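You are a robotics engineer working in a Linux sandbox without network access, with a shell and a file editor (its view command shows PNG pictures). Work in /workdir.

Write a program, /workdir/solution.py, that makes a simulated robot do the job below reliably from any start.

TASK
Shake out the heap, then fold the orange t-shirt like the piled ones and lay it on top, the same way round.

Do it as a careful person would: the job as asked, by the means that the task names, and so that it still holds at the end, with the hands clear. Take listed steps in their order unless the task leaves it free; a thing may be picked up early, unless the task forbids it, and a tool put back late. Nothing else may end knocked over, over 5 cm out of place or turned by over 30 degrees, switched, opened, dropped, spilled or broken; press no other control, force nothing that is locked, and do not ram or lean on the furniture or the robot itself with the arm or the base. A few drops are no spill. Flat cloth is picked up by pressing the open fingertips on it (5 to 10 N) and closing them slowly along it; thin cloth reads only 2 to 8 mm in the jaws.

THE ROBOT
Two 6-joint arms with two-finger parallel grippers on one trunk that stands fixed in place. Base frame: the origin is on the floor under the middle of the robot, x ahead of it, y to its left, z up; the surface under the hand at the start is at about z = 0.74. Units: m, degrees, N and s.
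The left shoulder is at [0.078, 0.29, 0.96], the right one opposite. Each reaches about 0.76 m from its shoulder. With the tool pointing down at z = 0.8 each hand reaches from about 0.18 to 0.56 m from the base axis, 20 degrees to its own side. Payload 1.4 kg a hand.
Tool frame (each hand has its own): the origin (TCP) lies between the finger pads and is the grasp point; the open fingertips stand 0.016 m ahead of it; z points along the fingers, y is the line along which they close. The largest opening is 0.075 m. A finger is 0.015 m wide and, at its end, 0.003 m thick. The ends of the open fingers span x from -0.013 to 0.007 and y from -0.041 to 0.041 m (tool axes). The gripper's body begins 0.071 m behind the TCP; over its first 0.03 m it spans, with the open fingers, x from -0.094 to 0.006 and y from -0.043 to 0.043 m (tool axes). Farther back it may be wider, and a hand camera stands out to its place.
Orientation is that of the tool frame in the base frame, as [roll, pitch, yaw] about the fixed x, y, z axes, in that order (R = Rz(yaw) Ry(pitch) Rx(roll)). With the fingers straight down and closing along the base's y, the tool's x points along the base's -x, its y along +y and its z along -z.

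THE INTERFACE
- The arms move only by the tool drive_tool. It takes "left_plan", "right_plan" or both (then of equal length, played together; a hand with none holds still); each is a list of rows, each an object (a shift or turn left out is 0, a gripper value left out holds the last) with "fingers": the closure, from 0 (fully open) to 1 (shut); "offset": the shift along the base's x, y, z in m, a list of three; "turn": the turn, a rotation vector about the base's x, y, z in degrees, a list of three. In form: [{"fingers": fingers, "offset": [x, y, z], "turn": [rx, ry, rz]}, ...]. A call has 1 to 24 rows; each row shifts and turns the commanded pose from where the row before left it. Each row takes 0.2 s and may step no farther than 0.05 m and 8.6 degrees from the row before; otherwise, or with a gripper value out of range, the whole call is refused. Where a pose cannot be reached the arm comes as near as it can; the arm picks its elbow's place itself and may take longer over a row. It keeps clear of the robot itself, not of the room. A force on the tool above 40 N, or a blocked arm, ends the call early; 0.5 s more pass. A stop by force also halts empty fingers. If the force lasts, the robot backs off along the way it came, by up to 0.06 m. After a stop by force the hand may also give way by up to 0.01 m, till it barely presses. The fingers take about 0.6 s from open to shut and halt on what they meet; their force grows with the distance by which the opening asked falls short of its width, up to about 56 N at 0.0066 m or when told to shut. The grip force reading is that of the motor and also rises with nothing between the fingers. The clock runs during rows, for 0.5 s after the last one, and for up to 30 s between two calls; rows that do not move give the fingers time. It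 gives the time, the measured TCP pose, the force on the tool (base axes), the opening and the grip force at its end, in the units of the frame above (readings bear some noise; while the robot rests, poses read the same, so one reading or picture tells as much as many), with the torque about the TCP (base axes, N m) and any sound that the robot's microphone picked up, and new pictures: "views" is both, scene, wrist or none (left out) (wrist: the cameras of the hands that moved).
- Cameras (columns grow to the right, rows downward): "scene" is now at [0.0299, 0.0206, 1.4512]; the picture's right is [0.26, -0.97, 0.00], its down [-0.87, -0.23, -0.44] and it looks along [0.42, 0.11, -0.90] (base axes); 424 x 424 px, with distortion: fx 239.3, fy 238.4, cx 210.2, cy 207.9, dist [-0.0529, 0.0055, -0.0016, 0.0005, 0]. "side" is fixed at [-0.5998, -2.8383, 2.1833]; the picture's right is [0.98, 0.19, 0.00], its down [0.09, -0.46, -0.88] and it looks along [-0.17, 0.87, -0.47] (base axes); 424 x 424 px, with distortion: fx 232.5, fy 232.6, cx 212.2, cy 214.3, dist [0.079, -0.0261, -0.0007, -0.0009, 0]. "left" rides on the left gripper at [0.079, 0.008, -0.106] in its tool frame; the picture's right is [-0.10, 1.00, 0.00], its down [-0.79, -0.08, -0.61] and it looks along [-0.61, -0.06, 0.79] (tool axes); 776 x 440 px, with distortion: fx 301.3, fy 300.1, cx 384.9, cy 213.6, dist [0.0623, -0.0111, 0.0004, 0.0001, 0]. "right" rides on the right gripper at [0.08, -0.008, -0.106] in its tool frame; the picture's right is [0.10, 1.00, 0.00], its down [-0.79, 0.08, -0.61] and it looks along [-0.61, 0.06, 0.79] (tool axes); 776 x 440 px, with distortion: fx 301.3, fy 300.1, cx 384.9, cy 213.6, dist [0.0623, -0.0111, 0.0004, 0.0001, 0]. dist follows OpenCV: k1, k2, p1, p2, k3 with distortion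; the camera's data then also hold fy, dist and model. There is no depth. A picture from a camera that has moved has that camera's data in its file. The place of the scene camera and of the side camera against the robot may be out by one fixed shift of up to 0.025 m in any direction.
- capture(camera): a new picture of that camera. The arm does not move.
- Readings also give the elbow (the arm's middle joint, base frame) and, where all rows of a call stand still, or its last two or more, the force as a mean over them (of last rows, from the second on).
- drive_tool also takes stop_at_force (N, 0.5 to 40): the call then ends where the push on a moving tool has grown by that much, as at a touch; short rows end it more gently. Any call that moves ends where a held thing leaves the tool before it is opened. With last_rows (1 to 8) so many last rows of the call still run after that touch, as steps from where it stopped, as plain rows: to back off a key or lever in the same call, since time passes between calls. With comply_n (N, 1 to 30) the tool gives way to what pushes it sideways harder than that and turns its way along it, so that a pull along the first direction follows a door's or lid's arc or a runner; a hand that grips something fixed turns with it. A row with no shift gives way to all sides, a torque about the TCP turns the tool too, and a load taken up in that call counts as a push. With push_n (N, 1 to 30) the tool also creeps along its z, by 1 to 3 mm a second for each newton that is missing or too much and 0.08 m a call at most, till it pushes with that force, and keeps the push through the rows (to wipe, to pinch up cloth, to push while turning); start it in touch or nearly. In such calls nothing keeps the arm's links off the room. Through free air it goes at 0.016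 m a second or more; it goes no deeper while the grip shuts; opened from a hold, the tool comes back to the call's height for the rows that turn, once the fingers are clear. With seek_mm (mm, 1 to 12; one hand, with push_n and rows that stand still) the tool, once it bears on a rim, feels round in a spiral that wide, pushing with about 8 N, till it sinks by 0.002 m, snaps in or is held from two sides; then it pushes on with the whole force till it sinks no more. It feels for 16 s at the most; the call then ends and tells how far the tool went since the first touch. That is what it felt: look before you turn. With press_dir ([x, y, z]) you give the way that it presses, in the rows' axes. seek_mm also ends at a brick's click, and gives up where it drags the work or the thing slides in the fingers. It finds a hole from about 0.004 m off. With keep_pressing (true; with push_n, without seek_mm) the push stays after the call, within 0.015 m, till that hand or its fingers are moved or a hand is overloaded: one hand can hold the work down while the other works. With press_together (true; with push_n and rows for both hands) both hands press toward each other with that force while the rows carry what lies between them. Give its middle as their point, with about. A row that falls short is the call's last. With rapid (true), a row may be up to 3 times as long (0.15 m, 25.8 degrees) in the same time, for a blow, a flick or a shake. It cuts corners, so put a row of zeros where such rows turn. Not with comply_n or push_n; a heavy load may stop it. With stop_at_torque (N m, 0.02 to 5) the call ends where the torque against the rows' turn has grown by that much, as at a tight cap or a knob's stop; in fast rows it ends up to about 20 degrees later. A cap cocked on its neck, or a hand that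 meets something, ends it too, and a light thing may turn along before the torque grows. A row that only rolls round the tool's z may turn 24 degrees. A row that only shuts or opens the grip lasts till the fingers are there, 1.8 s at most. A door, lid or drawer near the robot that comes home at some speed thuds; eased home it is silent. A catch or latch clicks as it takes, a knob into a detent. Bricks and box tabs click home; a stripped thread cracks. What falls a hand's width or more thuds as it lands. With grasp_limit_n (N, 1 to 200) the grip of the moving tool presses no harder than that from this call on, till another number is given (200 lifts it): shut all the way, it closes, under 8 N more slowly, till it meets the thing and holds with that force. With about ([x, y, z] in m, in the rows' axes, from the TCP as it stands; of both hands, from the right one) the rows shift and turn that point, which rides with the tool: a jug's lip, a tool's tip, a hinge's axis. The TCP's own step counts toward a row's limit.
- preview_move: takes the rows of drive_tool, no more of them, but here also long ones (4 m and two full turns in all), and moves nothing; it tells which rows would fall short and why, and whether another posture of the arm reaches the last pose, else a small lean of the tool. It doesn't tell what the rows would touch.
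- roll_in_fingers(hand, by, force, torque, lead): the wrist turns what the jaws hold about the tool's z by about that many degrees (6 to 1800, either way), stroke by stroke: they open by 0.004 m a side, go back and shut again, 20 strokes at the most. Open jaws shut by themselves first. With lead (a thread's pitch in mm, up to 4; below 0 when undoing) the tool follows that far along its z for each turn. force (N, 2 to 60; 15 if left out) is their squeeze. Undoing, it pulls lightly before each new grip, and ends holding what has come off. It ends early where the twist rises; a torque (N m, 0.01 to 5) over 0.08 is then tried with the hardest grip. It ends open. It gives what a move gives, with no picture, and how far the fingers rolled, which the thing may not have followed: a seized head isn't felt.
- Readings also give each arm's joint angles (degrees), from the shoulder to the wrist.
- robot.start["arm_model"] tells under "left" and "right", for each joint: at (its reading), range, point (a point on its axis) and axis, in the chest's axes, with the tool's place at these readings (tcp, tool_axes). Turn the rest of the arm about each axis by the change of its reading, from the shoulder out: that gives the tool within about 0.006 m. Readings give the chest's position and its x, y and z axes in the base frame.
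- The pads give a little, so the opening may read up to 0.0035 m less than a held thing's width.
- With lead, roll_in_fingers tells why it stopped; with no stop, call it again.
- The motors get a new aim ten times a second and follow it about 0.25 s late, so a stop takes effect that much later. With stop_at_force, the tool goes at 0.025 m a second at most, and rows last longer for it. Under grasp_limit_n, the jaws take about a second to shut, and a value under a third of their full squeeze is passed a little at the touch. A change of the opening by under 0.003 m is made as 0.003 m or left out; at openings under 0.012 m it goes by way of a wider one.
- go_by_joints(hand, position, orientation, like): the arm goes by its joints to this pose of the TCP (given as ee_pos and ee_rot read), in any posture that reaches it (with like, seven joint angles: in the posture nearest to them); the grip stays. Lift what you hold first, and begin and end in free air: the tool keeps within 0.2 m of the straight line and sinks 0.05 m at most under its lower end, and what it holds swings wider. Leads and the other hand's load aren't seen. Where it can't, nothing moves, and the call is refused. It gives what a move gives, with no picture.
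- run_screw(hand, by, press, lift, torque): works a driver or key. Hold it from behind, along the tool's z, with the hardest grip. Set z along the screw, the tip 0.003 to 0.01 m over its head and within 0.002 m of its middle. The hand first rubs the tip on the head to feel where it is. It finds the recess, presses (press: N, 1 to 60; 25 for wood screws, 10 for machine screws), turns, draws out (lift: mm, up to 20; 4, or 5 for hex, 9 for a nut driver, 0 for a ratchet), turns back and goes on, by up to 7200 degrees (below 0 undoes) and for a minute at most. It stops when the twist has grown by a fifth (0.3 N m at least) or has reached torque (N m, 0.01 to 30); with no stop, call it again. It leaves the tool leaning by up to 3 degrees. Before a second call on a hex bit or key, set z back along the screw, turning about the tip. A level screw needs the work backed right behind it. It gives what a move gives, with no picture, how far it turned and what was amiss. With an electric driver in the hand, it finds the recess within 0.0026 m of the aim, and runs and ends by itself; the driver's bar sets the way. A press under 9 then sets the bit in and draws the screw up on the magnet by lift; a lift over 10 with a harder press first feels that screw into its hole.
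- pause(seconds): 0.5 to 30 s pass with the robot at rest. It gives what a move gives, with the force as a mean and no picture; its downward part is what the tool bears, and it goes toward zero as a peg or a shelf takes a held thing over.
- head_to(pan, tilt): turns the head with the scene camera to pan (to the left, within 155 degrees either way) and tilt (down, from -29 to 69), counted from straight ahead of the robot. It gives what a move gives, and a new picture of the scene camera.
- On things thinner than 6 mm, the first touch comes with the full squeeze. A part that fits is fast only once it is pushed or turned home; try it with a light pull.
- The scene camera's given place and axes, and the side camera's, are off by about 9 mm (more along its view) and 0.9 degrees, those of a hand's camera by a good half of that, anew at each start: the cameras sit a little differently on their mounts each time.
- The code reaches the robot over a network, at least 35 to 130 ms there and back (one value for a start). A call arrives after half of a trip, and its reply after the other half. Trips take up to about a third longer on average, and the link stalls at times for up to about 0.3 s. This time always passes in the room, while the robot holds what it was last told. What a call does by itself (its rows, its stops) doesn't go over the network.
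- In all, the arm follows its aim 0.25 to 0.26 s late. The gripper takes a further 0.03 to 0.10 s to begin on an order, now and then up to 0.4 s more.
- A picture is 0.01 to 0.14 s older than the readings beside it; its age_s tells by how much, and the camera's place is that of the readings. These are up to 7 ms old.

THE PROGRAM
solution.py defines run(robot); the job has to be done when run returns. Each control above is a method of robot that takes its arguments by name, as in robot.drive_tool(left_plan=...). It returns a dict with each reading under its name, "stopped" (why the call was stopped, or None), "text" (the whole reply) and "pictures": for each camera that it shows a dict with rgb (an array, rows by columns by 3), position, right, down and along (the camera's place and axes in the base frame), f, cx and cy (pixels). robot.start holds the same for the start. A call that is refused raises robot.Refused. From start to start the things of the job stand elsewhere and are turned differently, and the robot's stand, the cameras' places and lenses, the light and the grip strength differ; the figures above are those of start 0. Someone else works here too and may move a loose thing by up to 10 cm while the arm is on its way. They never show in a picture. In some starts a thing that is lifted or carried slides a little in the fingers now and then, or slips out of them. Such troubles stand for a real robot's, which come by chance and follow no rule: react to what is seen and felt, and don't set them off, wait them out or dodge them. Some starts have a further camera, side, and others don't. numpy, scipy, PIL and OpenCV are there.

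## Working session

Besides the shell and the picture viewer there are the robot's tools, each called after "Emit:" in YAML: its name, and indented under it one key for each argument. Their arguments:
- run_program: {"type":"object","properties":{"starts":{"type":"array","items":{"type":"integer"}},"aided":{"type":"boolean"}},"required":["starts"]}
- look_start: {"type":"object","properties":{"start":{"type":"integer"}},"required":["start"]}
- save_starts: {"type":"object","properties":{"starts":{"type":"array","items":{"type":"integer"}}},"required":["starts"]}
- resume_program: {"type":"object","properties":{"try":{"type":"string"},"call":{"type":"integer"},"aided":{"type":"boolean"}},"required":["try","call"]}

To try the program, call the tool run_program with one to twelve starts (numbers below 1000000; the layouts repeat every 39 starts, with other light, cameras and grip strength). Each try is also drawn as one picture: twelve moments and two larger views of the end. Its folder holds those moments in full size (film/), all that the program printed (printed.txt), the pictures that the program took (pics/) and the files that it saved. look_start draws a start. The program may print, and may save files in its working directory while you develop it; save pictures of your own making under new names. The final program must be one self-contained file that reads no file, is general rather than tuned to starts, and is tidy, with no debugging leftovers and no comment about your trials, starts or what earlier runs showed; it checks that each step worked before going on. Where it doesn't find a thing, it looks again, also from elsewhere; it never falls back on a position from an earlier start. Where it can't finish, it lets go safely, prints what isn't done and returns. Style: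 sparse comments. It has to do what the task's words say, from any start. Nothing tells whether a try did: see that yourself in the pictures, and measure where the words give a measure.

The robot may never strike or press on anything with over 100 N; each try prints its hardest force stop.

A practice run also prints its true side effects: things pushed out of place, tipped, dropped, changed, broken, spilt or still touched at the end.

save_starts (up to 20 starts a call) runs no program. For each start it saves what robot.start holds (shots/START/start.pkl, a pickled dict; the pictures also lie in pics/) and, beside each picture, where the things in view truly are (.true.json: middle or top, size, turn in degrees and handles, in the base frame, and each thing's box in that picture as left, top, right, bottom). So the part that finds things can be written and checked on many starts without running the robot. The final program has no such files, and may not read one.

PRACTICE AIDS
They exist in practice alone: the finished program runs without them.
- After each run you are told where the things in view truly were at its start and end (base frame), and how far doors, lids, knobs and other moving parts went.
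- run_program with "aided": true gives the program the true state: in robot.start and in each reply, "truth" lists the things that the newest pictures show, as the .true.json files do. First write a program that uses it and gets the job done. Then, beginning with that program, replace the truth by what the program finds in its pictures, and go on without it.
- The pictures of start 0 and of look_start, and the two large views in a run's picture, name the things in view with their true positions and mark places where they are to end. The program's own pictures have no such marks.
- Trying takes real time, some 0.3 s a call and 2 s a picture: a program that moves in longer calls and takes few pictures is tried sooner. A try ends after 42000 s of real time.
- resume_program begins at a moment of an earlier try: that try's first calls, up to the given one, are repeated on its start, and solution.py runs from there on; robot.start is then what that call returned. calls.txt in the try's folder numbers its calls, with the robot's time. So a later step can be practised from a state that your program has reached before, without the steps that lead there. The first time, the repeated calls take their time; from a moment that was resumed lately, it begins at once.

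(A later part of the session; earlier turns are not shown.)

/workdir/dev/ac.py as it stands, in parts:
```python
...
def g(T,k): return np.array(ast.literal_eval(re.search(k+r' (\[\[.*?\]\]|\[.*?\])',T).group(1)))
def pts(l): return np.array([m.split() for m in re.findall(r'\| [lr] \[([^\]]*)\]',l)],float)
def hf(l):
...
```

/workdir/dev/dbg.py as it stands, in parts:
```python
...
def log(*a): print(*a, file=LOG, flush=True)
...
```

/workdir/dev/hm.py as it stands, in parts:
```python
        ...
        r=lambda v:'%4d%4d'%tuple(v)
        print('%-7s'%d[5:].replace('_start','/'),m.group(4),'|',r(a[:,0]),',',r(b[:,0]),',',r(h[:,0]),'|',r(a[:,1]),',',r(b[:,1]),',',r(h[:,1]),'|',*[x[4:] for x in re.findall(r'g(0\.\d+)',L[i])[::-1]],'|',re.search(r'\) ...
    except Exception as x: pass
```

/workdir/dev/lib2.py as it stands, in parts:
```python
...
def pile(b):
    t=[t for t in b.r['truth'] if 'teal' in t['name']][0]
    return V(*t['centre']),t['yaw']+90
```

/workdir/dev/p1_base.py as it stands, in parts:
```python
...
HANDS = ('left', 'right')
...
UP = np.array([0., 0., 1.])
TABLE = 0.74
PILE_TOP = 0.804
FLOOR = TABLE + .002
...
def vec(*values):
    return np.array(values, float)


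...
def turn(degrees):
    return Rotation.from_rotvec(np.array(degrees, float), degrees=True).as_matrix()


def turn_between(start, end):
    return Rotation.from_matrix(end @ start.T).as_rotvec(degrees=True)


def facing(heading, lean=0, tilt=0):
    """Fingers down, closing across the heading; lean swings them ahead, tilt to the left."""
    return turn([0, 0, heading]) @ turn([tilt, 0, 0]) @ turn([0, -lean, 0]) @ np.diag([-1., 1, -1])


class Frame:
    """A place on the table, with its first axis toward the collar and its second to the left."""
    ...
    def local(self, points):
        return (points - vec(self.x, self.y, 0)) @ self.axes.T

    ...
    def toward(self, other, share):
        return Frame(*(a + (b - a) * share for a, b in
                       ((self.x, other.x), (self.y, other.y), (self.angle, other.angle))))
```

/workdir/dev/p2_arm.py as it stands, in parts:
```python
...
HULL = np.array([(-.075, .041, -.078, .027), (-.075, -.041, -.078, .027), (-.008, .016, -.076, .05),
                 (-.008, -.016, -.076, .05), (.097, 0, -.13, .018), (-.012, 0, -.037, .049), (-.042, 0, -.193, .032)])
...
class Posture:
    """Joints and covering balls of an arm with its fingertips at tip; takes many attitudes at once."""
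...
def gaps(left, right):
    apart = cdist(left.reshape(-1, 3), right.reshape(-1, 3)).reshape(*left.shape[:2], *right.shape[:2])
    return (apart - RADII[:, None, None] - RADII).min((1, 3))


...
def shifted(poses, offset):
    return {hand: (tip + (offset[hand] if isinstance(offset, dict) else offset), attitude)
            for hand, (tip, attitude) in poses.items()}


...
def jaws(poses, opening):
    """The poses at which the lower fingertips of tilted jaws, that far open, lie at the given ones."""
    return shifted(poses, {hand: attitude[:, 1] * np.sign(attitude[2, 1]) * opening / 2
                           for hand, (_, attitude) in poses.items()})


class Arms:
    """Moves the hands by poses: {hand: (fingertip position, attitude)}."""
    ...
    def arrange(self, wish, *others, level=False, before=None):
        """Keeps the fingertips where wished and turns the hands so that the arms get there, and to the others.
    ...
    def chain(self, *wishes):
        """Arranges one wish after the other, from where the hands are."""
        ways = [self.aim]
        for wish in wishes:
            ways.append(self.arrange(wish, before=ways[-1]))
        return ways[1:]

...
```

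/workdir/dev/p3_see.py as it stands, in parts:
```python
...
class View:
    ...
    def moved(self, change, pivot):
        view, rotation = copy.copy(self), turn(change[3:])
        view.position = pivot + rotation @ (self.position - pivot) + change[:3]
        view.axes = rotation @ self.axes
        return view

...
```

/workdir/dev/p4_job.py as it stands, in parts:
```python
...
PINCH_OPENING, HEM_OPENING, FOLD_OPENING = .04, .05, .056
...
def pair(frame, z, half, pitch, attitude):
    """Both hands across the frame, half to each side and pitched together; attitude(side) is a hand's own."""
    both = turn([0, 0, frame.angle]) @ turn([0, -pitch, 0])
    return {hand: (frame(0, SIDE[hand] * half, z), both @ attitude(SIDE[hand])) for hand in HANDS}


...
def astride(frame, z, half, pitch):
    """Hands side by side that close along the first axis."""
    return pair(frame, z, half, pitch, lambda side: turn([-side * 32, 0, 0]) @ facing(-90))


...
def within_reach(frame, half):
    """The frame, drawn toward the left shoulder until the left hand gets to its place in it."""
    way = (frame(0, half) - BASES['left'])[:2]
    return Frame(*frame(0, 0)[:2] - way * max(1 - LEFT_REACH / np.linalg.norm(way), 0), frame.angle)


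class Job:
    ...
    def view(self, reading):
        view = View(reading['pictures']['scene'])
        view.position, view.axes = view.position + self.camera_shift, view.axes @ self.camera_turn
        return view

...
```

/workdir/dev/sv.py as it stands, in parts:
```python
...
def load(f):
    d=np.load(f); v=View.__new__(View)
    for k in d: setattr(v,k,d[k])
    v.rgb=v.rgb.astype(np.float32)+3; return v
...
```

View /workdir/runs/060_start197/film.png

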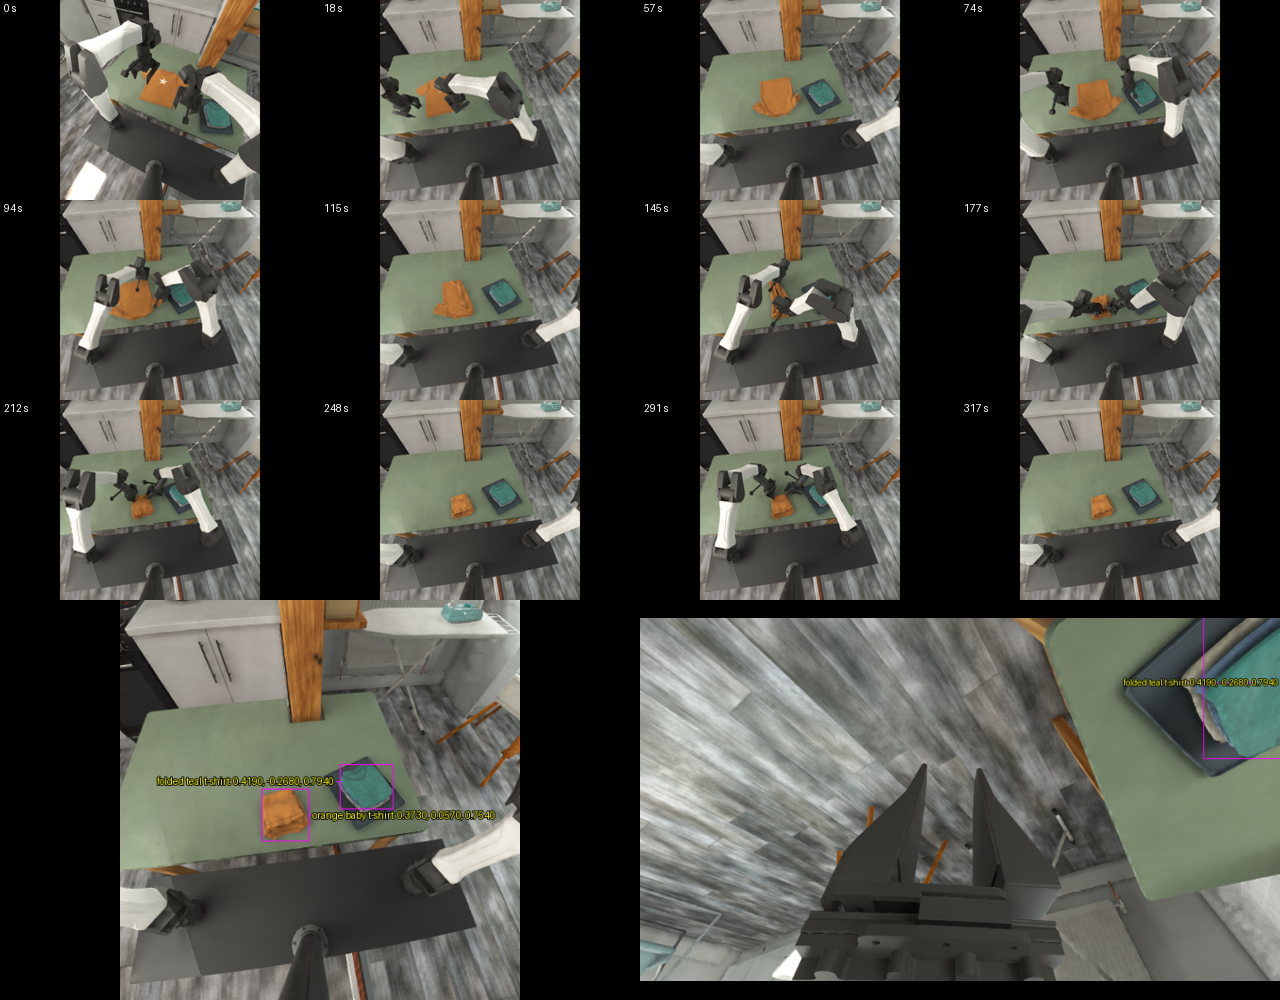

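```bash
cd /workdir; python3 - <<'E'
import cv2,numpy as np
d='runs/060_start197/pics/'
ims=[cv2.resize(cv2.imread(d+n+'_scene.png')[20:300,90:370],None,fx=2,fy=2,interpolation=cv2.INTER_CUBIC) for n in ('079','098','111','124','140')]
s=cv2.imread(d+'000_side.png'); ims.append(cv2.resize(s,(560,560)))
cv2.imwrite('m.png',np.vstack([np.hstack(ims[:3]),np.hstack(ims[3:])]))
E
sed -n 13,45p runs/060_start197/log.txt | grep -v " T c" | cut -c1-330
```

```text
       wish {'left': [0.321, 0.293], 'right': [0.353, 0.047]}
007 shake_out>take>set_down>set_down>travel t=18/18 | l [0.319 0.318 0.855] e[1 0 3] F[0 2 1] g0.0750 | r [0.356 0.02  0.853] e[-1 -3  1] F[ 0 -2  0] g0.0750
008 shake_out>take>set_down>set_down t=20/19 | l [0.325 0.296 0.775] e[4 2 3] F[0 1 2] g0.0400 | r [0.356 0.047 0.776] e[ 2 -1  4] F[1 0 2] g0.0400
009 shake_out>take>set_down>set_down>press t=23/63 | l [0.324 0.292 0.743] e[11 -4  8] F[1 0 8] g0.0400 | r [0.354 0.049 0.744] e[11  9 21] F[1 1 7] g0.0399
       changed 0.000
       stand left off [  1. -14.  -1.] rot(tool) [-1.5  0.3  3.1] slope -0.3 agree 1.00 at [0.325 0.278] cpu 0.1
       stand right off [ 2. -6. -2.] rot(tool) [ 0.5 -0.6 -1.6] slope -2.1 agree 1.00 at [0.356 0.043] cpu 0.1
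010 shake_out>take>set_down>set_down t=24/83 | l [0.316 0.306 0.758] e[-2 -2 -3] F[ 3  1 -1] g0.0400 | r [0.349 0.047 0.754] e[-2 -6 -8] F[-2 -4 -1] g0.0400
011 shake_out>take>set_down>set_down>press t=27/142 | l [0.319 0.308 0.743] e[10 -3  7] F[2 0 7] g0.0399 | r [0.353 0.055 0.746] e[12 10 21] F[0 1 7] g0.0399
       stand left off [  5. -13.  -0.] rot(tool) [-0.5 -0.6  3.4] slope -2.3 agree 1.00 at [0.324 0.294] cpu 0.1
       stand right off [ 3. -2. -3.] rot(tool) [ 0.6  0.8 -0.8] slope -1.7 agree 1.00 at [0.355 0.053] cpu 0.1
012 shake_out>take>set_down>set_down t=29/168 | l [0.311 0.306 0.757] e[-3 -2 -3] F[0 1 0] g0.0400 | r [0.348 0.047 0.753] e[ -2  -1 -10] F[ 2  2 -2] g0.0400
013 shake_out>take>set_down>set_down>press t=32/221 | l [0.317 0.306 0.743] e[11 -4  8] F[ 3 -1  5] g0.0400 | r [0.349 0.049 0.745] e[ 9  9 18] F[1 3 7] g0.0399
       stand left off [  8. -12.  -1.] rot(tool) [-0.1 -1.   3.5] slope -2.0 agree 1.00 at [0.325 0.295] cpu 0.1
       stand right off [ 3. -0. -2.] rot(tool) [ 0.4 -0.8 -1.5] slope -0.9 agree 1.00 at [0.352 0.049] cpu 0.1
014 shake_out>take>pinch         t=34/286 | l [0.32  0.305 0.743] e[14 -6  8] F[2 0 5] g0.0046 | r [0.355 0.055 0.745] e[16 15 19] F[0 1 7] g0.0029
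015 shake_out>carry>carry        t=38/368 | l [0.318 0.228 1.144] e[-2 -3  0] F[1 2 2] g0.0043 | r [ 0.35  -0.033  1.143] e[ 3  7 -3] F[2 2 0] g0.0029
016 shake_out                    t=40/405 | l [0.318 0.231 1.129] e[-2  0  1] F[ 1 -1  2] g0.0043 | r [ 0.348 -0.033  1.12 ] e[  1   7 -10] F[2 4 2] g0.0029
017 shake_out>carry>carry        t=42/433 | l [0.215 0.219 1.118] e[ 4 -2  0] F[-1  0 -2] g0.0043 | r [ 0.236 -0.042  1.115] e[-1  7 -5] F[2 3 2] g0.0029
   !! ['left hand out of reach, approached as far as the arm can: row 5 (row 5: joint 4 at its end (1 is at the shoulder); short by 0.003 m and 1.0 degrees)'] [([-146.4, -14.4, -97.4], [-10.0, -43.2, 0.0, 105.8, 87.4, 68.8, 82.7]), ([-137.8, 17.8, -88.3], [78.1, -5.8, 0.0, 86.3, 71.2, 126.8, -16.3])]
018 shake_out>carry>carry        t=43/444 | l [0.215 0.218 1.118] e[ 4 -3  0] F[ 1 -1 -2] g0.0043 | r [ 0.238 -0.049  1.117] e[ 0  1 -4] F[ 1  2 -1] g0.0029
   !! ['left hand out of reach, approached as far as the arm can: row 1 (row 1: joint 4 at its end (1 is at the shoulder); short by 0.004 m and 1.0 degrees)'] [([-146.5, -14.3, -97.5], [-9.6, -43.2, 0.0, 105.7, 87.4, 69.0, 83.0]), ([-137.4, 17.2, -88.8], [77.8, -6.2, 0.0, 86.3, 72.2, 127.4, -16.3])]
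019 shake_out>carry>carry        t=44/455 | l [0.213 0.218 1.119] e[ 3 -3  0] F[ 0  0 -3] g0.0043 | r [ 0.237 -0.049  1.121] e[0 0 0] F[ 1 -1 -4] g0.0029
   !! ['left hand out of reach, approached as far as the arm can: row 1 (row 1: joint 4 at its end (1 is at the shoulder); short by 0.005 m and 0.0 degrees)'] [([-146.3, -14.3, -97.7], [-9.7, -43.4, 0.0, 105.7, 87.5, 68.8, 82.8]), ([-136.9, 17.9, -89.2], [78.1, -6.2, 0.0, 85.6, 72.6, 128.1, -15.5])]
020 shake_out>carry>carry        t=49/534 | l [0.583 0.243 0.764] e[  3 -10   7] F[-10  -2   1] g0.0042 | r [ 0.603 -0.015  0.772] e[-4  2 14] F[0 2 0] g0.0029
021 shake_out                    t=50/552 | l [0.584 0.248 0.763] e[ 4 -5  6] F[-5 -1  1] g0.0302 | r [ 0.606 -0.019  0.772] e[-1 -2 14] F[1 1 0] g0.0298
022 shake_out                    t=53/554 | l [0.606 0.312 0.843] e[ -4   1 -13] F[-1  0 -2] g0.0302 | r [ 0.647 -0.077  0.857] e[ 0 -8 -1] F[ 6  3 -1] g0.0298
023 look>park>travel             t=57/557 | l [0.252 0.518 0.958] e[ 2 -2 -2] F[2 0 0] g0.0302 | r [ 0.202 -0.589  0.984] e[ 2 -9  4] F[ 2 -6  2] g0.0298
024 look                         t=0/558
```

View /workdir/m.png

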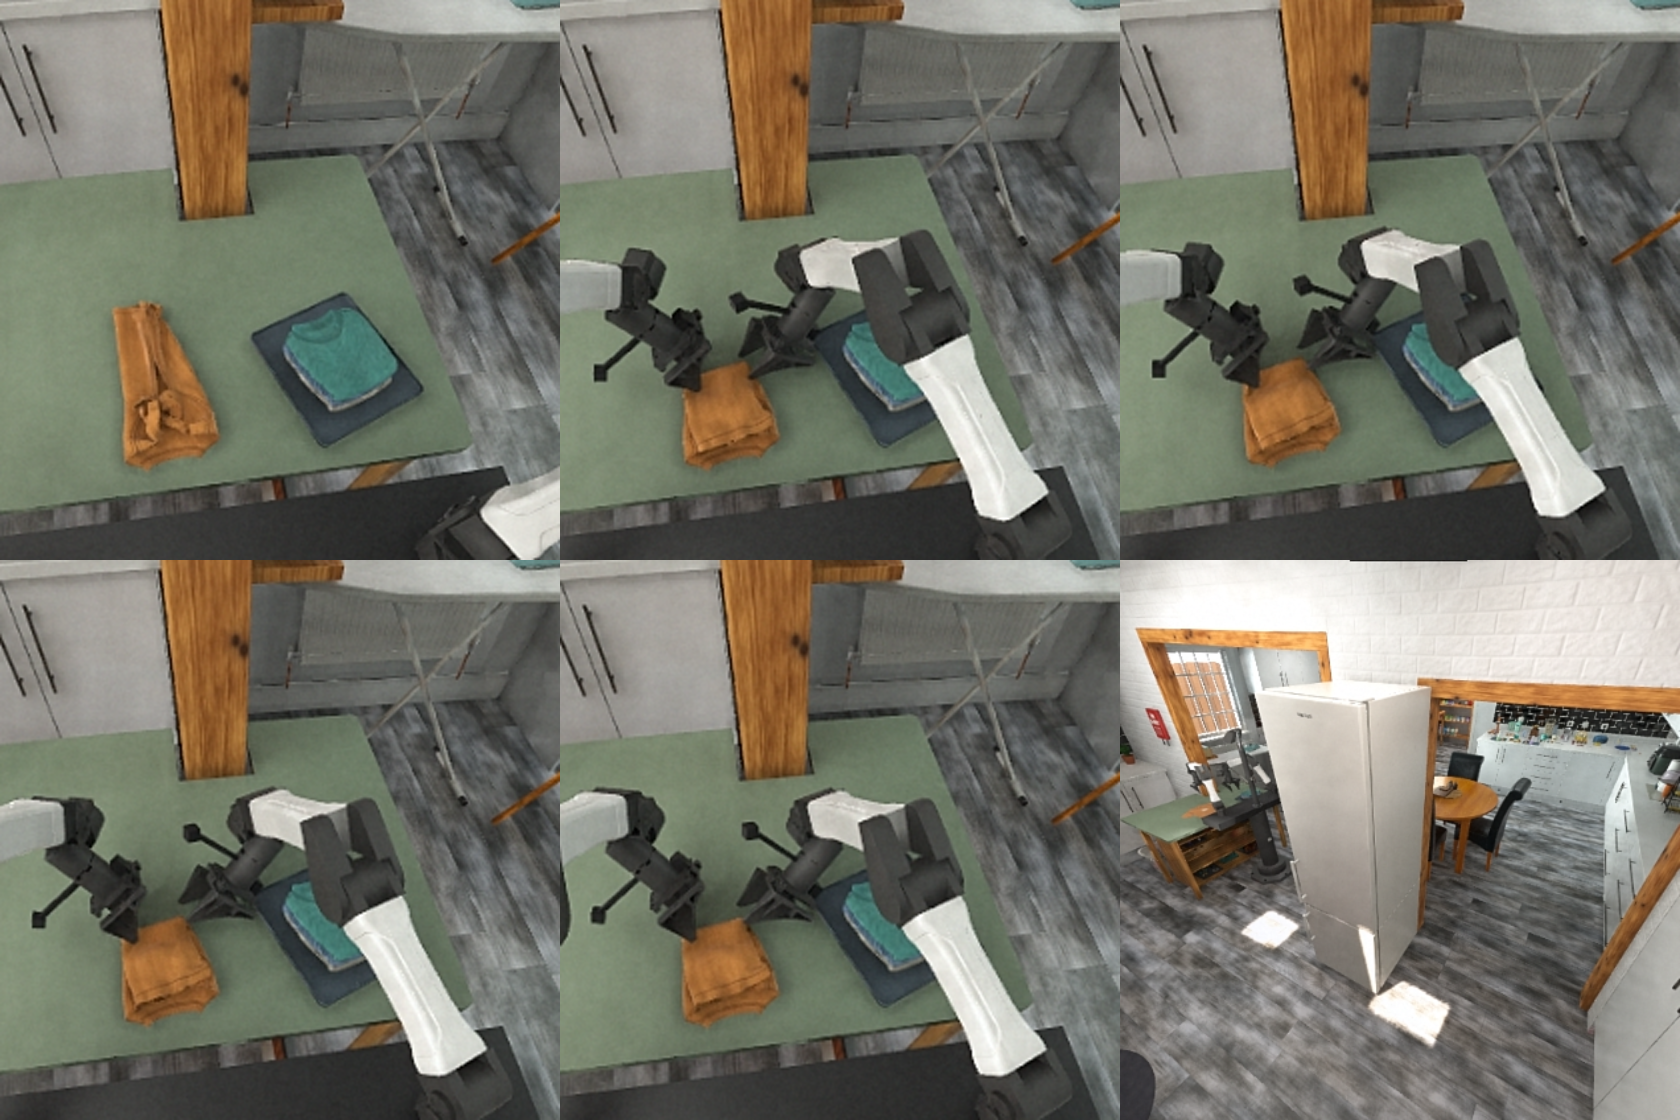

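```bash
cd /workdir; cat > dev/t1.py <<'E'
import json
exec(''.join(open(f'/workdir/dev/{n}.py').read() for n in('p1_base','p2_arm','p3_see','p4_job')))
import pickle
a=Arms.__new__(Arms); a.pile=Frame(.426,-.273,22.2)
for m in range(4):
    grip=Frame(.4325+.005*m,.056,13)
    wish=astride(grip,FLOOR,.045,-15-4*m); o=FOLD_OPENING
    f=a.arrange(jaws(wish,o),jaws(shifted(wish,UP*.04),o),level=True)
    P=jaws({h:(wish[h][0],f[h][1]) for h in HANDS},o)
    for h in HANDS:
        tip,att=P[h]; H=tip+HULL[:,:3]@att.T; low=H[:,2]-HULL[:,3]; i=low.argmin()
        print(m,h,'turned by',(att.T@turn_between(wish[h][1],att)).round(),'tilt from vertical %.0f'%np.degrees(np.arccos(-att[2,2])),'lows',(low-TABLE).round(3),'in pile',a.pile.local(H[i])[:2].round(3),Posture(h,tip,att).joints.round())
E
python3 dev/t1.py; python3 -c "
import json;print([t for t in json.load(open('shots/2/pics/000_scene.true.json'))['things'] if 'tray' in t['name']])"; for n in 098 111 124 140; do python3 - <<E
import json,numpy as np
j=json.load(open('runs/060_start197/pics/${n}_right.json')); A=np.array([j[k] for k in('right','down','along')]).T
M=np.array([[.1,1,0],[-.79,.08,-.61],[-.61,.06,.79]]).T; R=A@np.linalg.inv(M); print('$n x',R[:,0].round(2),'y',R[:,1].round(2),'z',R[:,2].round(2))
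E
done
```

```text
0 left turned by [0. 0. 0.] tilt from vertical 35 lows [ 0.074  0.095  0.021  0.03   0.048 -0.003  0.157] in pile [0.122 0.359] [-21.  41. 104.  28. -34.  50.]
0 right turned by [-0.  5. -0.] tilt from vertical 40 lows [-0.012  0.009  0.009  0.017  0.148 -0.018  0.102] in pile [0.097 0.23 ] [ 22.  63.  75.  50.  39. 102.]
1 left turned by [0. 0. 0.] tilt from vertical 37 lows [ 0.071  0.098  0.021  0.031  0.049 -0.002  0.155] in pile [0.13  0.356] [-19.  44.  97.  35. -37.  51.]
1 right turned by [0. 5. 0.] tilt from vertical 41 lows [-0.013  0.014  0.009  0.019  0.146 -0.017  0.101] in pile [0.104 0.227] [ 22.  67.  67.  58.  39. 101.]
2 left turned by [0. 0. 0.] tilt from vertical 39 lows [ 0.067  0.099  0.02   0.032  0.049 -0.001  0.152] in pile [0.137 0.354] [-18.  48.  90.  42. -39.  52.]
2 right turned by [0. 5. 0.] tilt from vertical 43 lows [-0.014  0.018  0.008  0.021  0.144 -0.016  0.1  ] in pile [0.11  0.225] [ 22.  72.  56.  68.  40. 100.]
3 left turned by [0. 0. 0.] tilt from vertical 41 lows [ 0.063  0.101  0.019  0.033  0.049 -0.001  0.148] in pile [0.145 0.351] [-17.  53.  83.  49. -41.  54.]
3 right turned by [ 0. 10. -0.] tilt from vertical 49 lows [-0.024  0.013  0.003  0.018  0.141 -0.017  0.085] in pile [0.135 0.143] [20. 78. 48. 74. 45. 99.]
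[{'name': 'clothes tray', 'centre': [0.42, -0.261, 0.746], 'size': [0.23, 0.26, 0.012], 'yaw': -71.0, 'tilt': 0, 'foot_top_z': [0.74, 0.752], 'box': [325, 212, 409, 310]}]
098 x [-0.05  0.81  0.57] y [ 0.93  0.23 -0.25] z [-0.34  0.53 -0.78]
111 x [0.01 0.78 0.62] y [ 0.91  0.24 -0.32] z [-0.41  0.58 -0.71]
124 x [0.14 0.73 0.67] y [ 0.89  0.19 -0.39] z [-0.42  0.66 -0.63]
140 x [0.22 0.72 0.65] y [ 0.87  0.16 -0.46] z [-0.44  0.67 -0.6 ]
```

```bash
cd /workdir; cat > dev/co.py <<'E'
# co.py step dirs : height of the gripper body's lowest corner at each grip
import sys,glob,json,re,numpy as np
def pose(f,h):
    j=json.load(open(f)); A=np.array([j[k] for k in('right','down','along')]).T; s=1 if h=='right' else -1
    M=np.array([[.1*s,1,0],[-.79,.08*s,-.61],[-.61,.06*s,.79]]).T; R=A@np.linalg.inv(M); u,_,v=np.linalg.svd(R); R=u@v
    return np.array(j['position'])-R@np.array([.08,-.008*s,-.122]),R
step=sys.argv[1]
for d in sys.argv[2:]:
    L=open(d+'/log.txt').read().split('\n')
    P={h:[pose(f,h) for f in sorted(glob.glob(d+'/pics/*_%s.json'%h))] for h in('left','right')}
    last=None
    for i,l in enumerate(L):
        if step in l and '>press' in l: last=l
        if step+'>gather' in l or (step in l and '>pinch' in l):
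            out=d[5:].replace('_start','/').ljust(8)
            g=re.findall(r'g(0\.\d+)',l); tips=[np.array(x.split(),float) for x in re.findall(r'[lr] \[([^\]]*)\]',last)]
            for h,t,gg in zip(('left','right'),tips,g):
                p,R=min(P[h],key=lambda q:np.linalg.norm(q[0]-t))
                c=min((t+R@np.array([x,y,-.087]))[2] for x in(-.094,.006) for y in(-.043,.043))
                cam=(t+R@np.array([.08,0,-.122]))[2]
                out+=' | %s gap %s tip %.3f corner %.3f cam %.3f xz %5.2f yz %5.2f'%(h[0],gg,t[2],c,cam,R[2,0],R[2,1])
            print(out,'MISS' if 'MISSED' in L[i+1] else '')
E
python3 dev/co.py stack runs/05[789]_start* runs/060_start* 2>&1 | sort -k23,23 | cut -c1-170
```

```text
058/64   | l gap 0.0077 tip 0.751 corner 0.808 cam 0.810 xz -0.51 yz -0.25 | r gap 0.0070 tip 0.750 corner 0.753 cam 0.891 xz  0.57 yz -0.26 
060/197  | l gap 0.0075 tip 0.756 corner 0.804 cam 0.811 xz -0.50 yz -0.38 | r gap 0.0021 tip 0.777 corner 0.753 cam 0.908 xz  0.67 yz -0.39 MISS
060/197  | l gap 0.0075 tip 0.756 corner 0.809 cam 0.812 xz -0.52 yz -0.32 | r gap 0.0042 tip 0.764 corner 0.753 cam 0.901 xz  0.63 yz -0.32 MISS
057/60   | l gap 0.0074 tip 0.748 corner 0.805 cam 0.808 xz -0.50 yz -0.26 | r gap 0.0071 tip 0.750 corner 0.754 cam 0.891 xz  0.57 yz -0.24 
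057/64   | l gap 0.0075 tip 0.751 corner 0.809 cam 0.811 xz -0.51 yz -0.26 | r gap 0.0068 tip 0.750 corner 0.754 cam 0.891 xz  0.57 yz -0.25 
058/45   | l gap 0.0067 tip 0.751 corner 0.808 cam 0.810 xz -0.51 yz -0.26 | r gap 0.0063 tip 0.750 corner 0.754 cam 0.891 xz  0.57 yz -0.25 
059/162  | l gap 0.0073 tip 0.751 corner 0.808 cam 0.810 xz -0.51 yz -0.26 | r gap 0.0050 tip 0.751 corner 0.754 cam 0.892 xz  0.58 yz -0.25 MISS
059/162  | l gap 0.0073 tip 0.753 corner 0.802 cam 0.799 xz -0.57 yz -0.31 | r gap 0.0046 tip 0.755 corner 0.754 cam 0.893 xz  0.56 yz -0.32 
059/181  | l gap 0.0076 tip 0.751 corner 0.808 cam 0.811 xz -0.50 yz -0.26 | r gap 0.0048 tip 0.750 corner 0.754 cam 0.891 xz  0.57 yz -0.25 MISS
060/196  | l gap 0.0070 tip 0.754 corner 0.811 cam 0.813 xz -0.51 yz -0.26 | r gap 0.0064 tip 0.751 corner 0.754 cam 0.892 xz  0.57 yz -0.26 
060/197  | l gap 0.0079 tip 0.757 corner 0.801 cam 0.810 xz -0.48 yz -0.44 | r gap 0.0016 tip 0.781 corner 0.754 cam 0.908 xz  0.65 yz -0.45 MISS
060/220  | l gap 0.0077 tip 0.751 corner 0.809 cam 0.811 xz -0.51 yz -0.25 | r gap 0.0065 tip 0.750 corner 0.754 cam 0.891 xz  0.57 yz -0.25 
057/41   | l gap 0.0025 tip 0.756 corner 0.805 cam 0.803 xz -0.57 yz -0.32 | r gap 0.0052 tip 0.754 corner 0.755 cam 0.892 xz  0.55 yz -0.32 MISS
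057/41   | l gap 0.0084 tip 0.754 corner 0.811 cam 0.813 xz -0.51 yz -0.26 | r gap 0.0029 tip 0.751 corner 0.755 cam 0.892 xz  0.57 yz -0.25 MISS
058/60   | l gap 0.0081 tip 0.748 corner 0.805 cam 0.808 xz -0.50 yz -0.27 | r gap 0.0081 tip 0.750 corner 0.755 cam 0.891 xz  0.57 yz -0.25 
058/69   | l gap 0.0070 tip 0.755 corner 0.813 cam 0.814 xz -0.51 yz -0.25 | r gap 0.0066 tip 0.753 corner 0.755 cam 0.894 xz  0.58 yz -0.25 
059/167  | l gap 0.0074 tip 0.750 corner 0.808 cam 0.810 xz -0.51 yz -0.25 | r gap 0.0038 tip 0.751 corner 0.755 cam 0.892 xz  0.57 yz -0.25 MISS
059/179  | l gap 0.0078 tip 0.753 corner 0.811 cam 0.813 xz -0.51 yz -0.25 | r gap 0.0070 tip 0.752 corner 0.755 cam 0.893 xz  0.57 yz -0.25 
059/181  | l gap 0.0070 tip 0.753 corner 0.806 cam 0.812 xz -0.50 yz -0.32 | r gap 0.0070 tip 0.754 corner 0.755 cam 0.892 xz  0.56 yz -0.31 
060/197  | l gap 0.0074 tip 0.754 corner 0.810 cam 0.811 xz -0.53 yz -0.26 | r gap 0.0044 tip 0.752 corner 0.755 cam 0.893 xz  0.57 yz -0.26 MISS
060/201  | l gap 0.0067 tip 0.752 corner 0.809 cam 0.810 xz -0.52 yz -0.26 | r gap 0.0067 tip 0.750 corner 0.755 cam 0.891 xz  0.56 yz -0.25 
060/208  | l gap 0.0078 tip 0.748 corner 0.806 cam 0.808 xz -0.50 yz -0.25 | r gap 0.0070 tip 0.752 corner 0.755 cam 0.893 xz  0.57 yz -0.25 
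060/225  | l gap 0.0075 tip 0.755 corner 0.813 cam 0.814 xz -0.51 yz -0.25 | r gap 0.0073 tip 0.753 corner 0.755 cam 0.894 xz  0.58 yz -0.25 
057/52   | l gap 0.0078 tip 0.751 corner 0.809 cam 0.811 xz -0.50 yz -0.25 | r gap 0.0076 tip 0.752 corner 0.756 cam 0.893 xz  0.57 yz -0.25 
057/61   | l gap 0.0070 tip 0.749 corner 0.807 cam 0.810 xz -0.50 yz -0.25 | r gap 0.0063 tip 0.752 corner 0.756 cam 0.893 xz  0.57 yz -0.25 
057/63   | l gap 0.0070 tip 0.753 corner 0.803 cam 0.802 xz -0.56 yz -0.31 | r gap 0.0062 tip 0.758 corner 0.756 cam 0.896 xz  0.57 yz -0.32 
057/65   | l gap 0.0086 tip 0.752 corner 0.810 cam 0.812 xz -0.51 yz -0.26 | r gap 0.0062 tip 0.755 corner 0.756 cam 0.896 xz  0.59 yz -0.24 
057/68   | l gap 0.0058 tip 0.751 corner 0.808 cam 0.811 xz -0.51 yz -0.26 | r gap 0.0048 tip 0.765 corner 0.756 cam 0.905 xz  0.65 yz -0.25 MISS
058/49   | l gap 0.0078 tip 0.752 corner 0.805 cam 0.811 xz -0.49 yz -0.32 | r gap 0.0066 tip 0.766 corner 0.756 cam 0.903 xz  0.62 yz -0.32 
059/167  | l gap 0.0074 tip 0.752 corner 0.806 cam 0.811 xz -0.49 yz -0.32 | r gap 0.0065 tip 0.755 corner 0.756 cam 0.893 xz  0.56 yz -0.32 
059/169  | l gap 0.0068 tip 0.749 corner 0.807 cam 0.809 xz -0.51 yz -0.26 | r gap 0.0064 tip 0.752 corner 0.756 cam 0.893 xz  0.57 yz -0.24 
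060/199  | l gap 0.0080 tip 0.752 corner 0.810 cam 0.811 xz -0.51 yz -0.25 | r gap 0.0069 tip 0.755 corner 0.756 cam 0.896 xz  0.58 yz -0.26 
060/203  | l gap 0.0076 tip 0.752 corner 0.809 cam 0.811 xz -0.51 yz -0.26 | r gap 0.0064 tip 0.753 corner 0.756 cam 0.894 xz  0.57 yz -0.25 
060/206  | l gap 0.0070 tip 0.750 corner 0.807 cam 0.808 xz -0.52 yz -0.26 | r gap 0.0070 tip 0.752 corner 0.756 cam 0.893 xz  0.57 yz -0.25 
057/68   | l gap 0.0070 tip 0.752 corner 0.805 cam 0.810 xz -0.50 yz -0.32 | r gap 0.0048 tip 0.767 corner 0.757 cam 0.904 xz  0.62 yz -0.33 
058/49   | l gap 0.0074 tip 0.750 corner 0.808 cam 0.810 xz -0.50 yz -0.26 | r gap 0.0031 tip 0.755 corner 0.757 cam 0.896 xz  0.58 yz -0.25 MISS
058/52   | l gap 0.0080 tip 0.750 corner 0.804 cam 0.799 xz -0.58 yz -0.25 | r gap 0.0078 tip 0.753 corner 0.757 cam 0.894 xz  0.57 yz -0.25 
058/62   | l gap 0.0078 tip 0.752 corner 0.810 cam 0.812 xz -0.51 yz -0.25 | r gap 0.0067 tip 0.753 corner 0.757 cam 0.894 xz  0.57 yz -0.25 
059/173  | l gap 0.0071 tip 0.752 corner 0.805 cam 0.810 xz -0.50 yz -0.32 | r gap 0.0047 tip 0.767 corner 0.757 cam 0.904 xz  0.62 yz -0.33 
057/69   | l gap 0.0073 tip 0.755 corner 0.813 cam 0.815 xz -0.50 yz -0.26 | r gap 0.0068 tip 0.754 corner 0.758 cam 0.895 xz  0.56 yz -0.25 
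058/42   | l gap 0.0088 tip 0.752 corner 0.805 cam 0.800 xz -0.58 yz -0.25 | r gap 0.0070 tip 0.755 corner 0.758 cam 0.896 xz  0.57 yz -0.25 
059/159  | l gap 0.0083 tip 0.750 corner 0.808 cam 0.809 xz -0.51 yz -0.24 | r gap 0.0054 tip 0.754 corner 0.758 cam 0.895 xz  0.57 yz -0.25 
059/186  | l gap 0.0072 tip 0.756 corner 0.809 cam 0.804 xz -0.58 yz -0.25 | r gap 0.0072 tip 0.754 corner 0.758 cam 0.895 xz  0.56 yz -0.26 
060/198  | l gap 0.0079 tip 0.753 corner 0.806 cam 0.811 xz -0.50 yz -0.33 | r gap 0.0072 tip 0.757 corner 0.758 cam 0.895 xz  0.56 yz -0.32 
060/198  | l gap 0.0085 tip 0.751 corner 0.808 cam 0.811 xz -0.51 yz -0.26 | r gap 0.0021 tip 0.755 corner 0.758 cam 0.896 xz  0.57 yz -0.25 MISS
060/219  | l gap 0.0075 tip 0.754 corner 0.803 cam 0.801 xz -0.57 yz -0.32 | r gap 0.0058 tip 0.758 corner 0.758 cam 0.896 xz  0.56 yz -0.32 
058/56   | l gap 0.0068 tip 0.751 corner 0.808 cam 0.811 xz -0.51 yz -0.26 | r gap 0.0068 tip 0.758 corner 0.759 cam 0.899 xz  0.59 yz -0.25 
058/63   | l gap 0.0074 tip 0.751 corner 0.809 cam 0.811 xz -0.50 yz -0.25 | r gap 0.0078 tip 0.756 corner 0.759 cam 0.897 xz  0.58 yz -0.25 
058/70   | l gap 0.0084 tip 0.749 corner 0.807 cam 0.809 xz -0.51 yz -0.25 | r gap 0.0070 tip 0.760 corner 0.759 cam 0.901 xz  0.60 yz -0.25 
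059/180  | l gap 0.0078 tip 0.752 corner 0.808 cam 0.811 xz -0.50 yz -0.28 | r gap 0.0070 tip 0.756 corner 0.759 cam 0.897 xz  0.57 yz -0.26 
060/219  | l gap 0.0082 tip 0.751 corner 0.809 cam 0.811 xz -0.51 yz -0.26 | r gap 0.0041 tip 0.756 corner 0.759 cam 0.897 xz  0.57 yz -0.25 MISS
057/41   | l gap 0.0071 tip 0.757 corner 0.802 cam 0.803 xz -0.55 yz -0.39 | r gap 0.0053 tip 0.754 corner 0.761 cam 0.889 xz  0.48 yz -0.38 
059/178  | l gap 0.0067 tip 0.750 corner 0.798 cam 0.787 xz -0.64 yz -0.25 | r gap 0.0062 tip 0.747 corner 0.761 cam 0.888 xz  0.50 yz -0.25 
059/173  | l gap 0.0068 tip 0.751 corner 0.808 cam 0.810 xz -0.51 yz -0.26 | r gap 0.0043 tip 0.758 corner 0.762 cam 0.899 xz  0.56 yz -0.25 MISS
060/212  | l gap 0.0070 tip 0.751 corner 0.808 cam 0.811 xz -0.51 yz -0.26 | r gap 0.0055 tip 0.759 corner 0.763 cam 0.900 xz  0.57 yz -0.25 
057/43   | l gap 0.0080 tip 0.753 corner 0.806 cam 0.802 xz -0.57 yz -0.26 | r gap 0.0058 tip 0.753 corner 0.764 cam 0.894 xz  0.53 yz -0.25 
059/187  | l gap 0.0072 tip 0.749 corner 0.807 cam 0.809 xz -0.51 yz -0.25 | r gap 0.0072 tip 0.761 corner 0.764 cam 0.902 xz  0.57 yz -0.26 
059/158  | l gap 0.0070 tip 0.756 corner 0.803 cam 0.791 xz -0.65 yz -0.26 | r gap 0.0064 tip 0.752 corner 0.774 cam 0.891 xz  0.43 yz -0.28 
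```

```bash
cd /workdir; python3 dev/co.py fold_hem runs/059_start* runs/060_start* 2>&1 | cut -c1-170; for s in shake_out fold_right fold_left; do echo $s; python3 dev/co.py $s runs/059_start* runs/060_start* 2>&1 | awk '{l[NR]=$9; r[NR]=$23; lg[NR]=$5; rg[NR]=$19; printf "%s/%s ", $9,$23} END{print ""}'; done
```

```text
059/158  | l gap 0.0029 tip 0.769 corner 0.776 cam 0.829 xz -0.01 yz -0.86 | r gap 0.0023 tip 0.763 corner 0.770 cam 0.813 xz -0.15 yz  0.85 
059/159  | l gap 0.0040 tip 0.766 corner 0.772 cam 0.820 xz -0.08 yz -0.86 | r gap 0.0036 tip 0.764 corner 0.770 cam 0.822 xz -0.04 yz  0.86 
059/162  | l gap 0.0036 tip 0.762 corner 0.768 cam 0.820 xz -0.04 yz -0.87 | r gap 0.0033 tip 0.763 corner 0.770 cam 0.819 xz -0.07 yz  0.86 
059/167  | l gap 0.0040 tip 0.765 corner 0.772 cam 0.823 xz -0.04 yz -0.86 | r gap 0.0036 tip 0.763 corner 0.768 cam 0.816 xz -0.09 yz  0.87 
059/169  | l gap 0.0042 tip 0.762 corner 0.767 cam 0.822 xz -0.00 yz -0.87 | r gap 0.0040 tip 0.765 corner 0.768 cam 0.809 xz -0.17 yz  0.86 
059/173  | l gap 0.0034 tip 0.758 corner 0.766 cam 0.817 xz -0.04 yz -0.86 | r gap 0.0040 tip 0.776 corner 0.778 cam 0.820 xz -0.16 yz  0.87 
059/178  | l gap 0.0034 tip 0.761 corner 0.767 cam 0.819 xz -0.04 yz -0.86 | r gap 0.0036 tip 0.759 corner 0.763 cam 0.808 xz -0.12 yz  0.87 
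059/179  | l gap 0.0022 tip 0.768 corner 0.776 cam 0.830 xz -0.00 yz -0.86 | r gap 0.0022 tip 0.766 corner 0.769 cam 0.811 xz -0.17 yz  0.86 
059/180  | l gap 0.0047 tip 0.767 corner 0.772 cam 0.818 xz -0.12 yz -0.86 | r gap 0.0035 tip 0.767 corner 0.770 cam 0.811 xz -0.17 yz  0.87 
059/181  | l gap 0.0032 tip 0.764 corner 0.770 cam 0.819 xz -0.08 yz -0.86 | r gap 0.0025 tip 0.765 corner 0.769 cam 0.817 xz -0.08 yz  0.87 
059/186  | l gap 0.0448 tip 0.774 corner 0.781 cam 0.833 xz -0.04 yz -0.86 | r gap 0.0402 tip 0.767 corner 0.771 cam 0.816 xz -0.13 yz  0.87 
059/186  | l gap 0.0040 tip 0.774 corner 0.781 cam 0.833 xz -0.04 yz -0.86 | r gap 0.0028 tip 0.767 corner 0.772 cam 0.818 xz -0.12 yz  0.86 
059/187  | l gap 0.0044 tip 0.763 corner 0.771 cam 0.825 xz -0.00 yz -0.86 | r gap 0.0044 tip 0.773 corner 0.775 cam 0.816 xz -0.17 yz  0.87 
060/196  | l gap 0.0049 tip 0.772 corner 0.777 cam 0.825 xz -0.09 yz -0.87 | r gap 0.0032 tip 0.758 corner 0.763 cam 0.809 xz -0.12 yz  0.86 
060/197  | l gap 0.0038 tip 0.769 corner 0.776 cam 0.831 xz -0.01 yz -0.86 | r gap 0.0022 tip 0.763 corner 0.767 cam 0.812 xz -0.13 yz  0.86 
060/198  | l gap 0.0042 tip 0.766 corner 0.773 cam 0.825 xz -0.04 yz -0.86 | r gap 0.0043 tip 0.764 corner 0.771 cam 0.823 xz -0.04 yz  0.86 
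060/199  | l gap 0.0048 tip 0.764 corner 0.771 cam 0.823 xz -0.04 yz -0.86 | r gap 0.0030 tip 0.769 corner 0.774 cam 0.822 xz -0.08 yz  0.87 
060/201  | l gap 0.0032 tip 0.762 corner 0.769 cam 0.824 xz -0.00 yz -0.86 | r gap 0.0026 tip 0.764 corner 0.767 cam 0.812 xz -0.13 yz  0.87 
060/203  | l gap 0.0051 tip 0.763 corner 0.770 cam 0.822 xz -0.04 yz -0.86 | r gap 0.0039 tip 0.764 corner 0.768 cam 0.809 xz -0.17 yz  0.86 
060/206  | l gap 0.0039 tip 0.765 corner 0.771 cam 0.822 xz -0.04 yz -0.86 | r gap 0.0039 tip 0.764 corner 0.767 cam 0.808 xz -0.17 yz  0.87 
060/208  | l gap 0.0040 tip 0.761 corner 0.769 cam 0.824 xz  0.00 yz -0.86 | r gap 0.0042 tip 0.765 corner 0.769 cam 0.818 xz -0.08 yz  0.87 
060/212  | l gap 0.0043 tip 0.760 corner 0.765 cam 0.817 xz -0.04 yz -0.87 | r gap 0.0029 tip 0.775 corner 0.780 cam 0.832 xz -0.04 yz  0.87 
060/219  | l gap 0.0051 tip 0.766 corner 0.773 cam 0.824 xz -0.04 yz -0.86 | r gap 0.0037 tip 0.767 corner 0.771 cam 0.816 xz -0.13 yz  0.86 
060/220  | l gap 0.0034 tip 0.764 corner 0.770 cam 0.818 xz -0.09 yz -0.86 | r gap 0.0034 tip 0.765 corner 0.770 cam 0.818 xz -0.08 yz  0.87 
060/225  | l gap 0.0029 tip 0.777 corner 0.781 cam 0.833 xz -0.05 yz -0.87 | r gap 0.0040 tip 0.766 corner 0.771 cam 0.816 xz -0.12 yz  0.86 
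shake_out
0.828/0.831 0.826/0.826 0.825/0.831 0.826/0.827 0.826/0.828 0.825/0.827 0.825/0.833 0.827/0.829 0.826/0.827 0.826/0.830 0.830/0.826 0.819/0.829 0.832/0.827 0.828/0.832 0.827/0.827 0.801/0.825 0.826/0.831 0.827/0.830 0.825/0.827 0.826/0.828 0.826/0.825 0.826/0.828 0.826/0.829 0.830/0.825 
fold_right
0.816/0.827 0.800/0.828 0.811/0.824 0.818/0.812 0.800/0.827 0.817/0.827 0.814/0.826 0.814/0.827 0.806/0.828 0.812/0.827 0.812/0.827 0.809/0.831 0.816/0.825 0.817/0.827 0.796/0.805 0.812/0.827 0.809/0.825 0.815/0.829 0.808/0.825 0.801/0.826 0.814/0.830 0.808/0.827 0.811/0.827 0.812/0.821 
fold_left
0.822/0.810 0.807/0.806 0.816/0.814 0.821/0.807 0.810/0.808 0.817/0.814 0.817/0.812 0.820/0.808 0.815/0.811 0.813/0.812 0.822/0.809 0.815/0.817 0.821/0.802 0.822/0.809 0.811/0.803 0.818/0.808 0.817/0.810 0.823/0.806 0.819/0.808 0.815/0.805 0.817/0.814 0.815/0.808 0.814/0.813 0.822/0.805 
```

```bash
cd /workdir; cat > dev/t2.py <<'E'
import sys
exec(''.join(open(f'/workdir/dev/{n}.py').read() for n in('p1_base','p2_arm','p3_see','p4_job')))
def astride(frame, z, half, pitch): return pair(frame, z, half, pitch, lambda side: turn([-side * T - B, 0, 0]) @ facing(-90))
def desc(P,frame,pitch):
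    W=pair(frame,0,0,pitch,lambda s:facing(-90)); o=''
    for h in HANDS:
        r=W[h][1].T@turn_between(W[h][1],P[h][1]); o+=' %s%s'%(h[0],r.round().astype(int))
    return o+' gap %.0f'%(1e3*gaps(*[Posture(h,*P[h]).balls[None] for h in HANDS])[0,0])
a=Arms.__new__(Arms)
for T,B in((32,0),(33,9)):
  print(T,B)
  for pile,grip in((Frame(.426,-.273,22),Frame(.4325,.056,13)),(Frame(.493,-.383,9),Frame(.43,.0,5)),(Frame(.404,-.2,-6),Frame(.45,.1,5)),(Frame(.285,-.333,3),Frame(.42,.03,-3)),(Frame(.4,-.3,-25),Frame(.46,.06,8))):
    a.pile=pile; o=FOLD_OPENING; out=''
    for m in (0,3):
        wish=astride(grip,FLOOR,.045,-15-4*m)
        f=a.arrange(jaws(wish,o),jaws(shifted(wish,UP*.04),o),level=True)
        P=jaws({h:(wish[h][0],f[h][1]) for h in HANDS},o); t,R=P['right']; tl,Rl=P['left']
        out+=desc(P,grip,-15-4*m)+' cor %.3f cam %.3f |'%(min((t+R@vec(-.094,y,-.087))[2] for y in(-.043,.043)),(tl+Rl@vec(.08,0,-.122))[2])
        if m==0: a.aim=P
    print(out); half=.049; length=.09; high=PILE_TOP+2*length+.005
    over,end=within_reach(pile.moved(.065,-.005),half),pile.moved(.036-length,-.005); start=grip.moved(-.105)
    S=[(grip.moved(al),z,p) for al,z,p in((-.045, FLOOR + .025, -10), (-.06, FLOOR + .08, -10), (-.105, FLOOR + .15, 0), (-.105, high, 10))]+[(start.toward(over,s),high,10+52*s) for s in(.25,.5,.75,1)]+[(over,high-.045,62),(over.toward(end,.5),PILE_TOP+length,57),(end,PILE_TOP+.03,52)]
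    W=a.chain(*(astride(f,z,half,p) for f,z,p in S))
    print('       ',' |'.join(desc(W[i],S[i][0],S[i][2]) for i in(3,7,10)))
E
python3 dev/t2.py
```

```text
32 0
 l[  0 -32   0] r[ 0 37  0] gap 43 cor 0.751 cam 0.808 | l[  0 -32   0] r[ 0 37  0] gap 43 cor 0.747 cam 0.809 |
         l[  0 -32   0] r[ 0 32  0] gap 39 | l[  0 -37   0] r[ 0 32  0] gap 49 | l[  0 -37   0] r[ 0 32  0] gap 48
 l[  0 -32   0] r[ 0 37  0] gap 43 cor 0.751 cam 0.808 | l[  0 -32   0] r[ 0 37  0] gap 43 cor 0.747 cam 0.809 |
         l[  0 -32   0] r[ 0 37  0] gap 51 | l[ -8 -67  -5] r[ 0 32  0] gap 110 | l[  0 -62   0] r[ 0 32  0] gap 101
 l[  0 -32   0] r[ 3 34 -9] gap 41 cor 0.751 cam 0.808 | l[  0 -32   0] r[ 0 37  0] gap 43 cor 0.747 cam 0.809 |
         l[  0 -32   0] r[ -6  32 -19] gap 45 | l[  0 -32   0] r[ 0 32  0] gap 39 | l[  0 -32   0] r[17 42 -7] gap 64
 l[  0 -37   0] r[  6  31 -19] gap 50 cor 0.751 cam 0.797 | l[  0 -42   0] r[  6  28 -17] gap 50 cor 0.747 cam 0.788 |
         l[  0 -32   0] r[ -6  37 -19] gap 57 | l[  0 -37   0] r[ 0 27  0] gap 37 | l[ 50 -50   7] r[ 27  46 -32] gap 78
 l[  0 -32   0] r[ 3 34 -9] gap 41 cor 0.751 cam 0.808 | l[  0 -32   0] r[ 0 42  0] gap 55 cor 0.737 cam 0.809 |
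         l[  0 -32   0] r[ 9 32 -3] gap 39 | l[  0 -32   0] r[ 0 32  0] gap 39 | l[  0 -32   0] r[17 47 -7] gap 75
33 9
 l[  0 -42   0] r[ 0 29  0] gap 45 cor 0.768 cam 0.785 | l[  0 -42   0] r[ 0 39  0] gap 69 cor 0.743 cam 0.788 |
         l[  0 -42   0] r[ 0 29  0] gap 52 | l[  0 -42   0] r[ 0 24  0] gap 40 | l[  0 -42   0] r[ 0 24  0] gap 40
 l[  0 -42   0] r[ 0 29  0] gap 45 cor 0.768 cam 0.785 | l[  0 -42   0] r[ 0 29  0] gap 45 cor 0.762 cam 0.788 |
         l[  0 -42   0] r[ 9 24 -2] gap 40 | l[ -8 -67  -5] r[ 0 24  0] gap 91 | l[  0 -62   0] r[ 0 24  0] gap 81
 l[  0 -42   0] r[ 3 36 -9] gap 67 cor 0.746 cam 0.785 | l[  0 -42   0] r[ 0 34  0] gap 57 cor 0.753 cam 0.788 |
         l[  0 -42   0] r[ -4  24 -20] gap 47 | l[  0 -42   0] r[ 0 24  0] gap 40 | l[  0 -42   0] r[17 39 -6] gap 77
 l[  0 -42   0] r[  6  28 -19] gap 53 cor 0.757 cam 0.785 | l[  0 -42   0] r[  6  30 -17] gap 55 cor 0.743 cam 0.788 |
         l[  0 -42   0] r[  5  25 -22] gap 45 | l[  0 -42   0] r[ 0 24  0] gap 40 | l[ 50 -50   7] r[ 27  48 -32] gap 78
 l[  0 -42   0] r[ 3 31 -9] gap 55 cor 0.757 cam 0.785 | l[  0 -42   0] r[ 0 39  0] gap 69 cor 0.743 cam 0.788 |
         l[  0 -42   0] r[ 9 29 -2] gap 53 | l[  0 -42   0] r[ 0 24  0] gap 40 | l[  0 -42   0] r[17 44 -7] gap 89
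```

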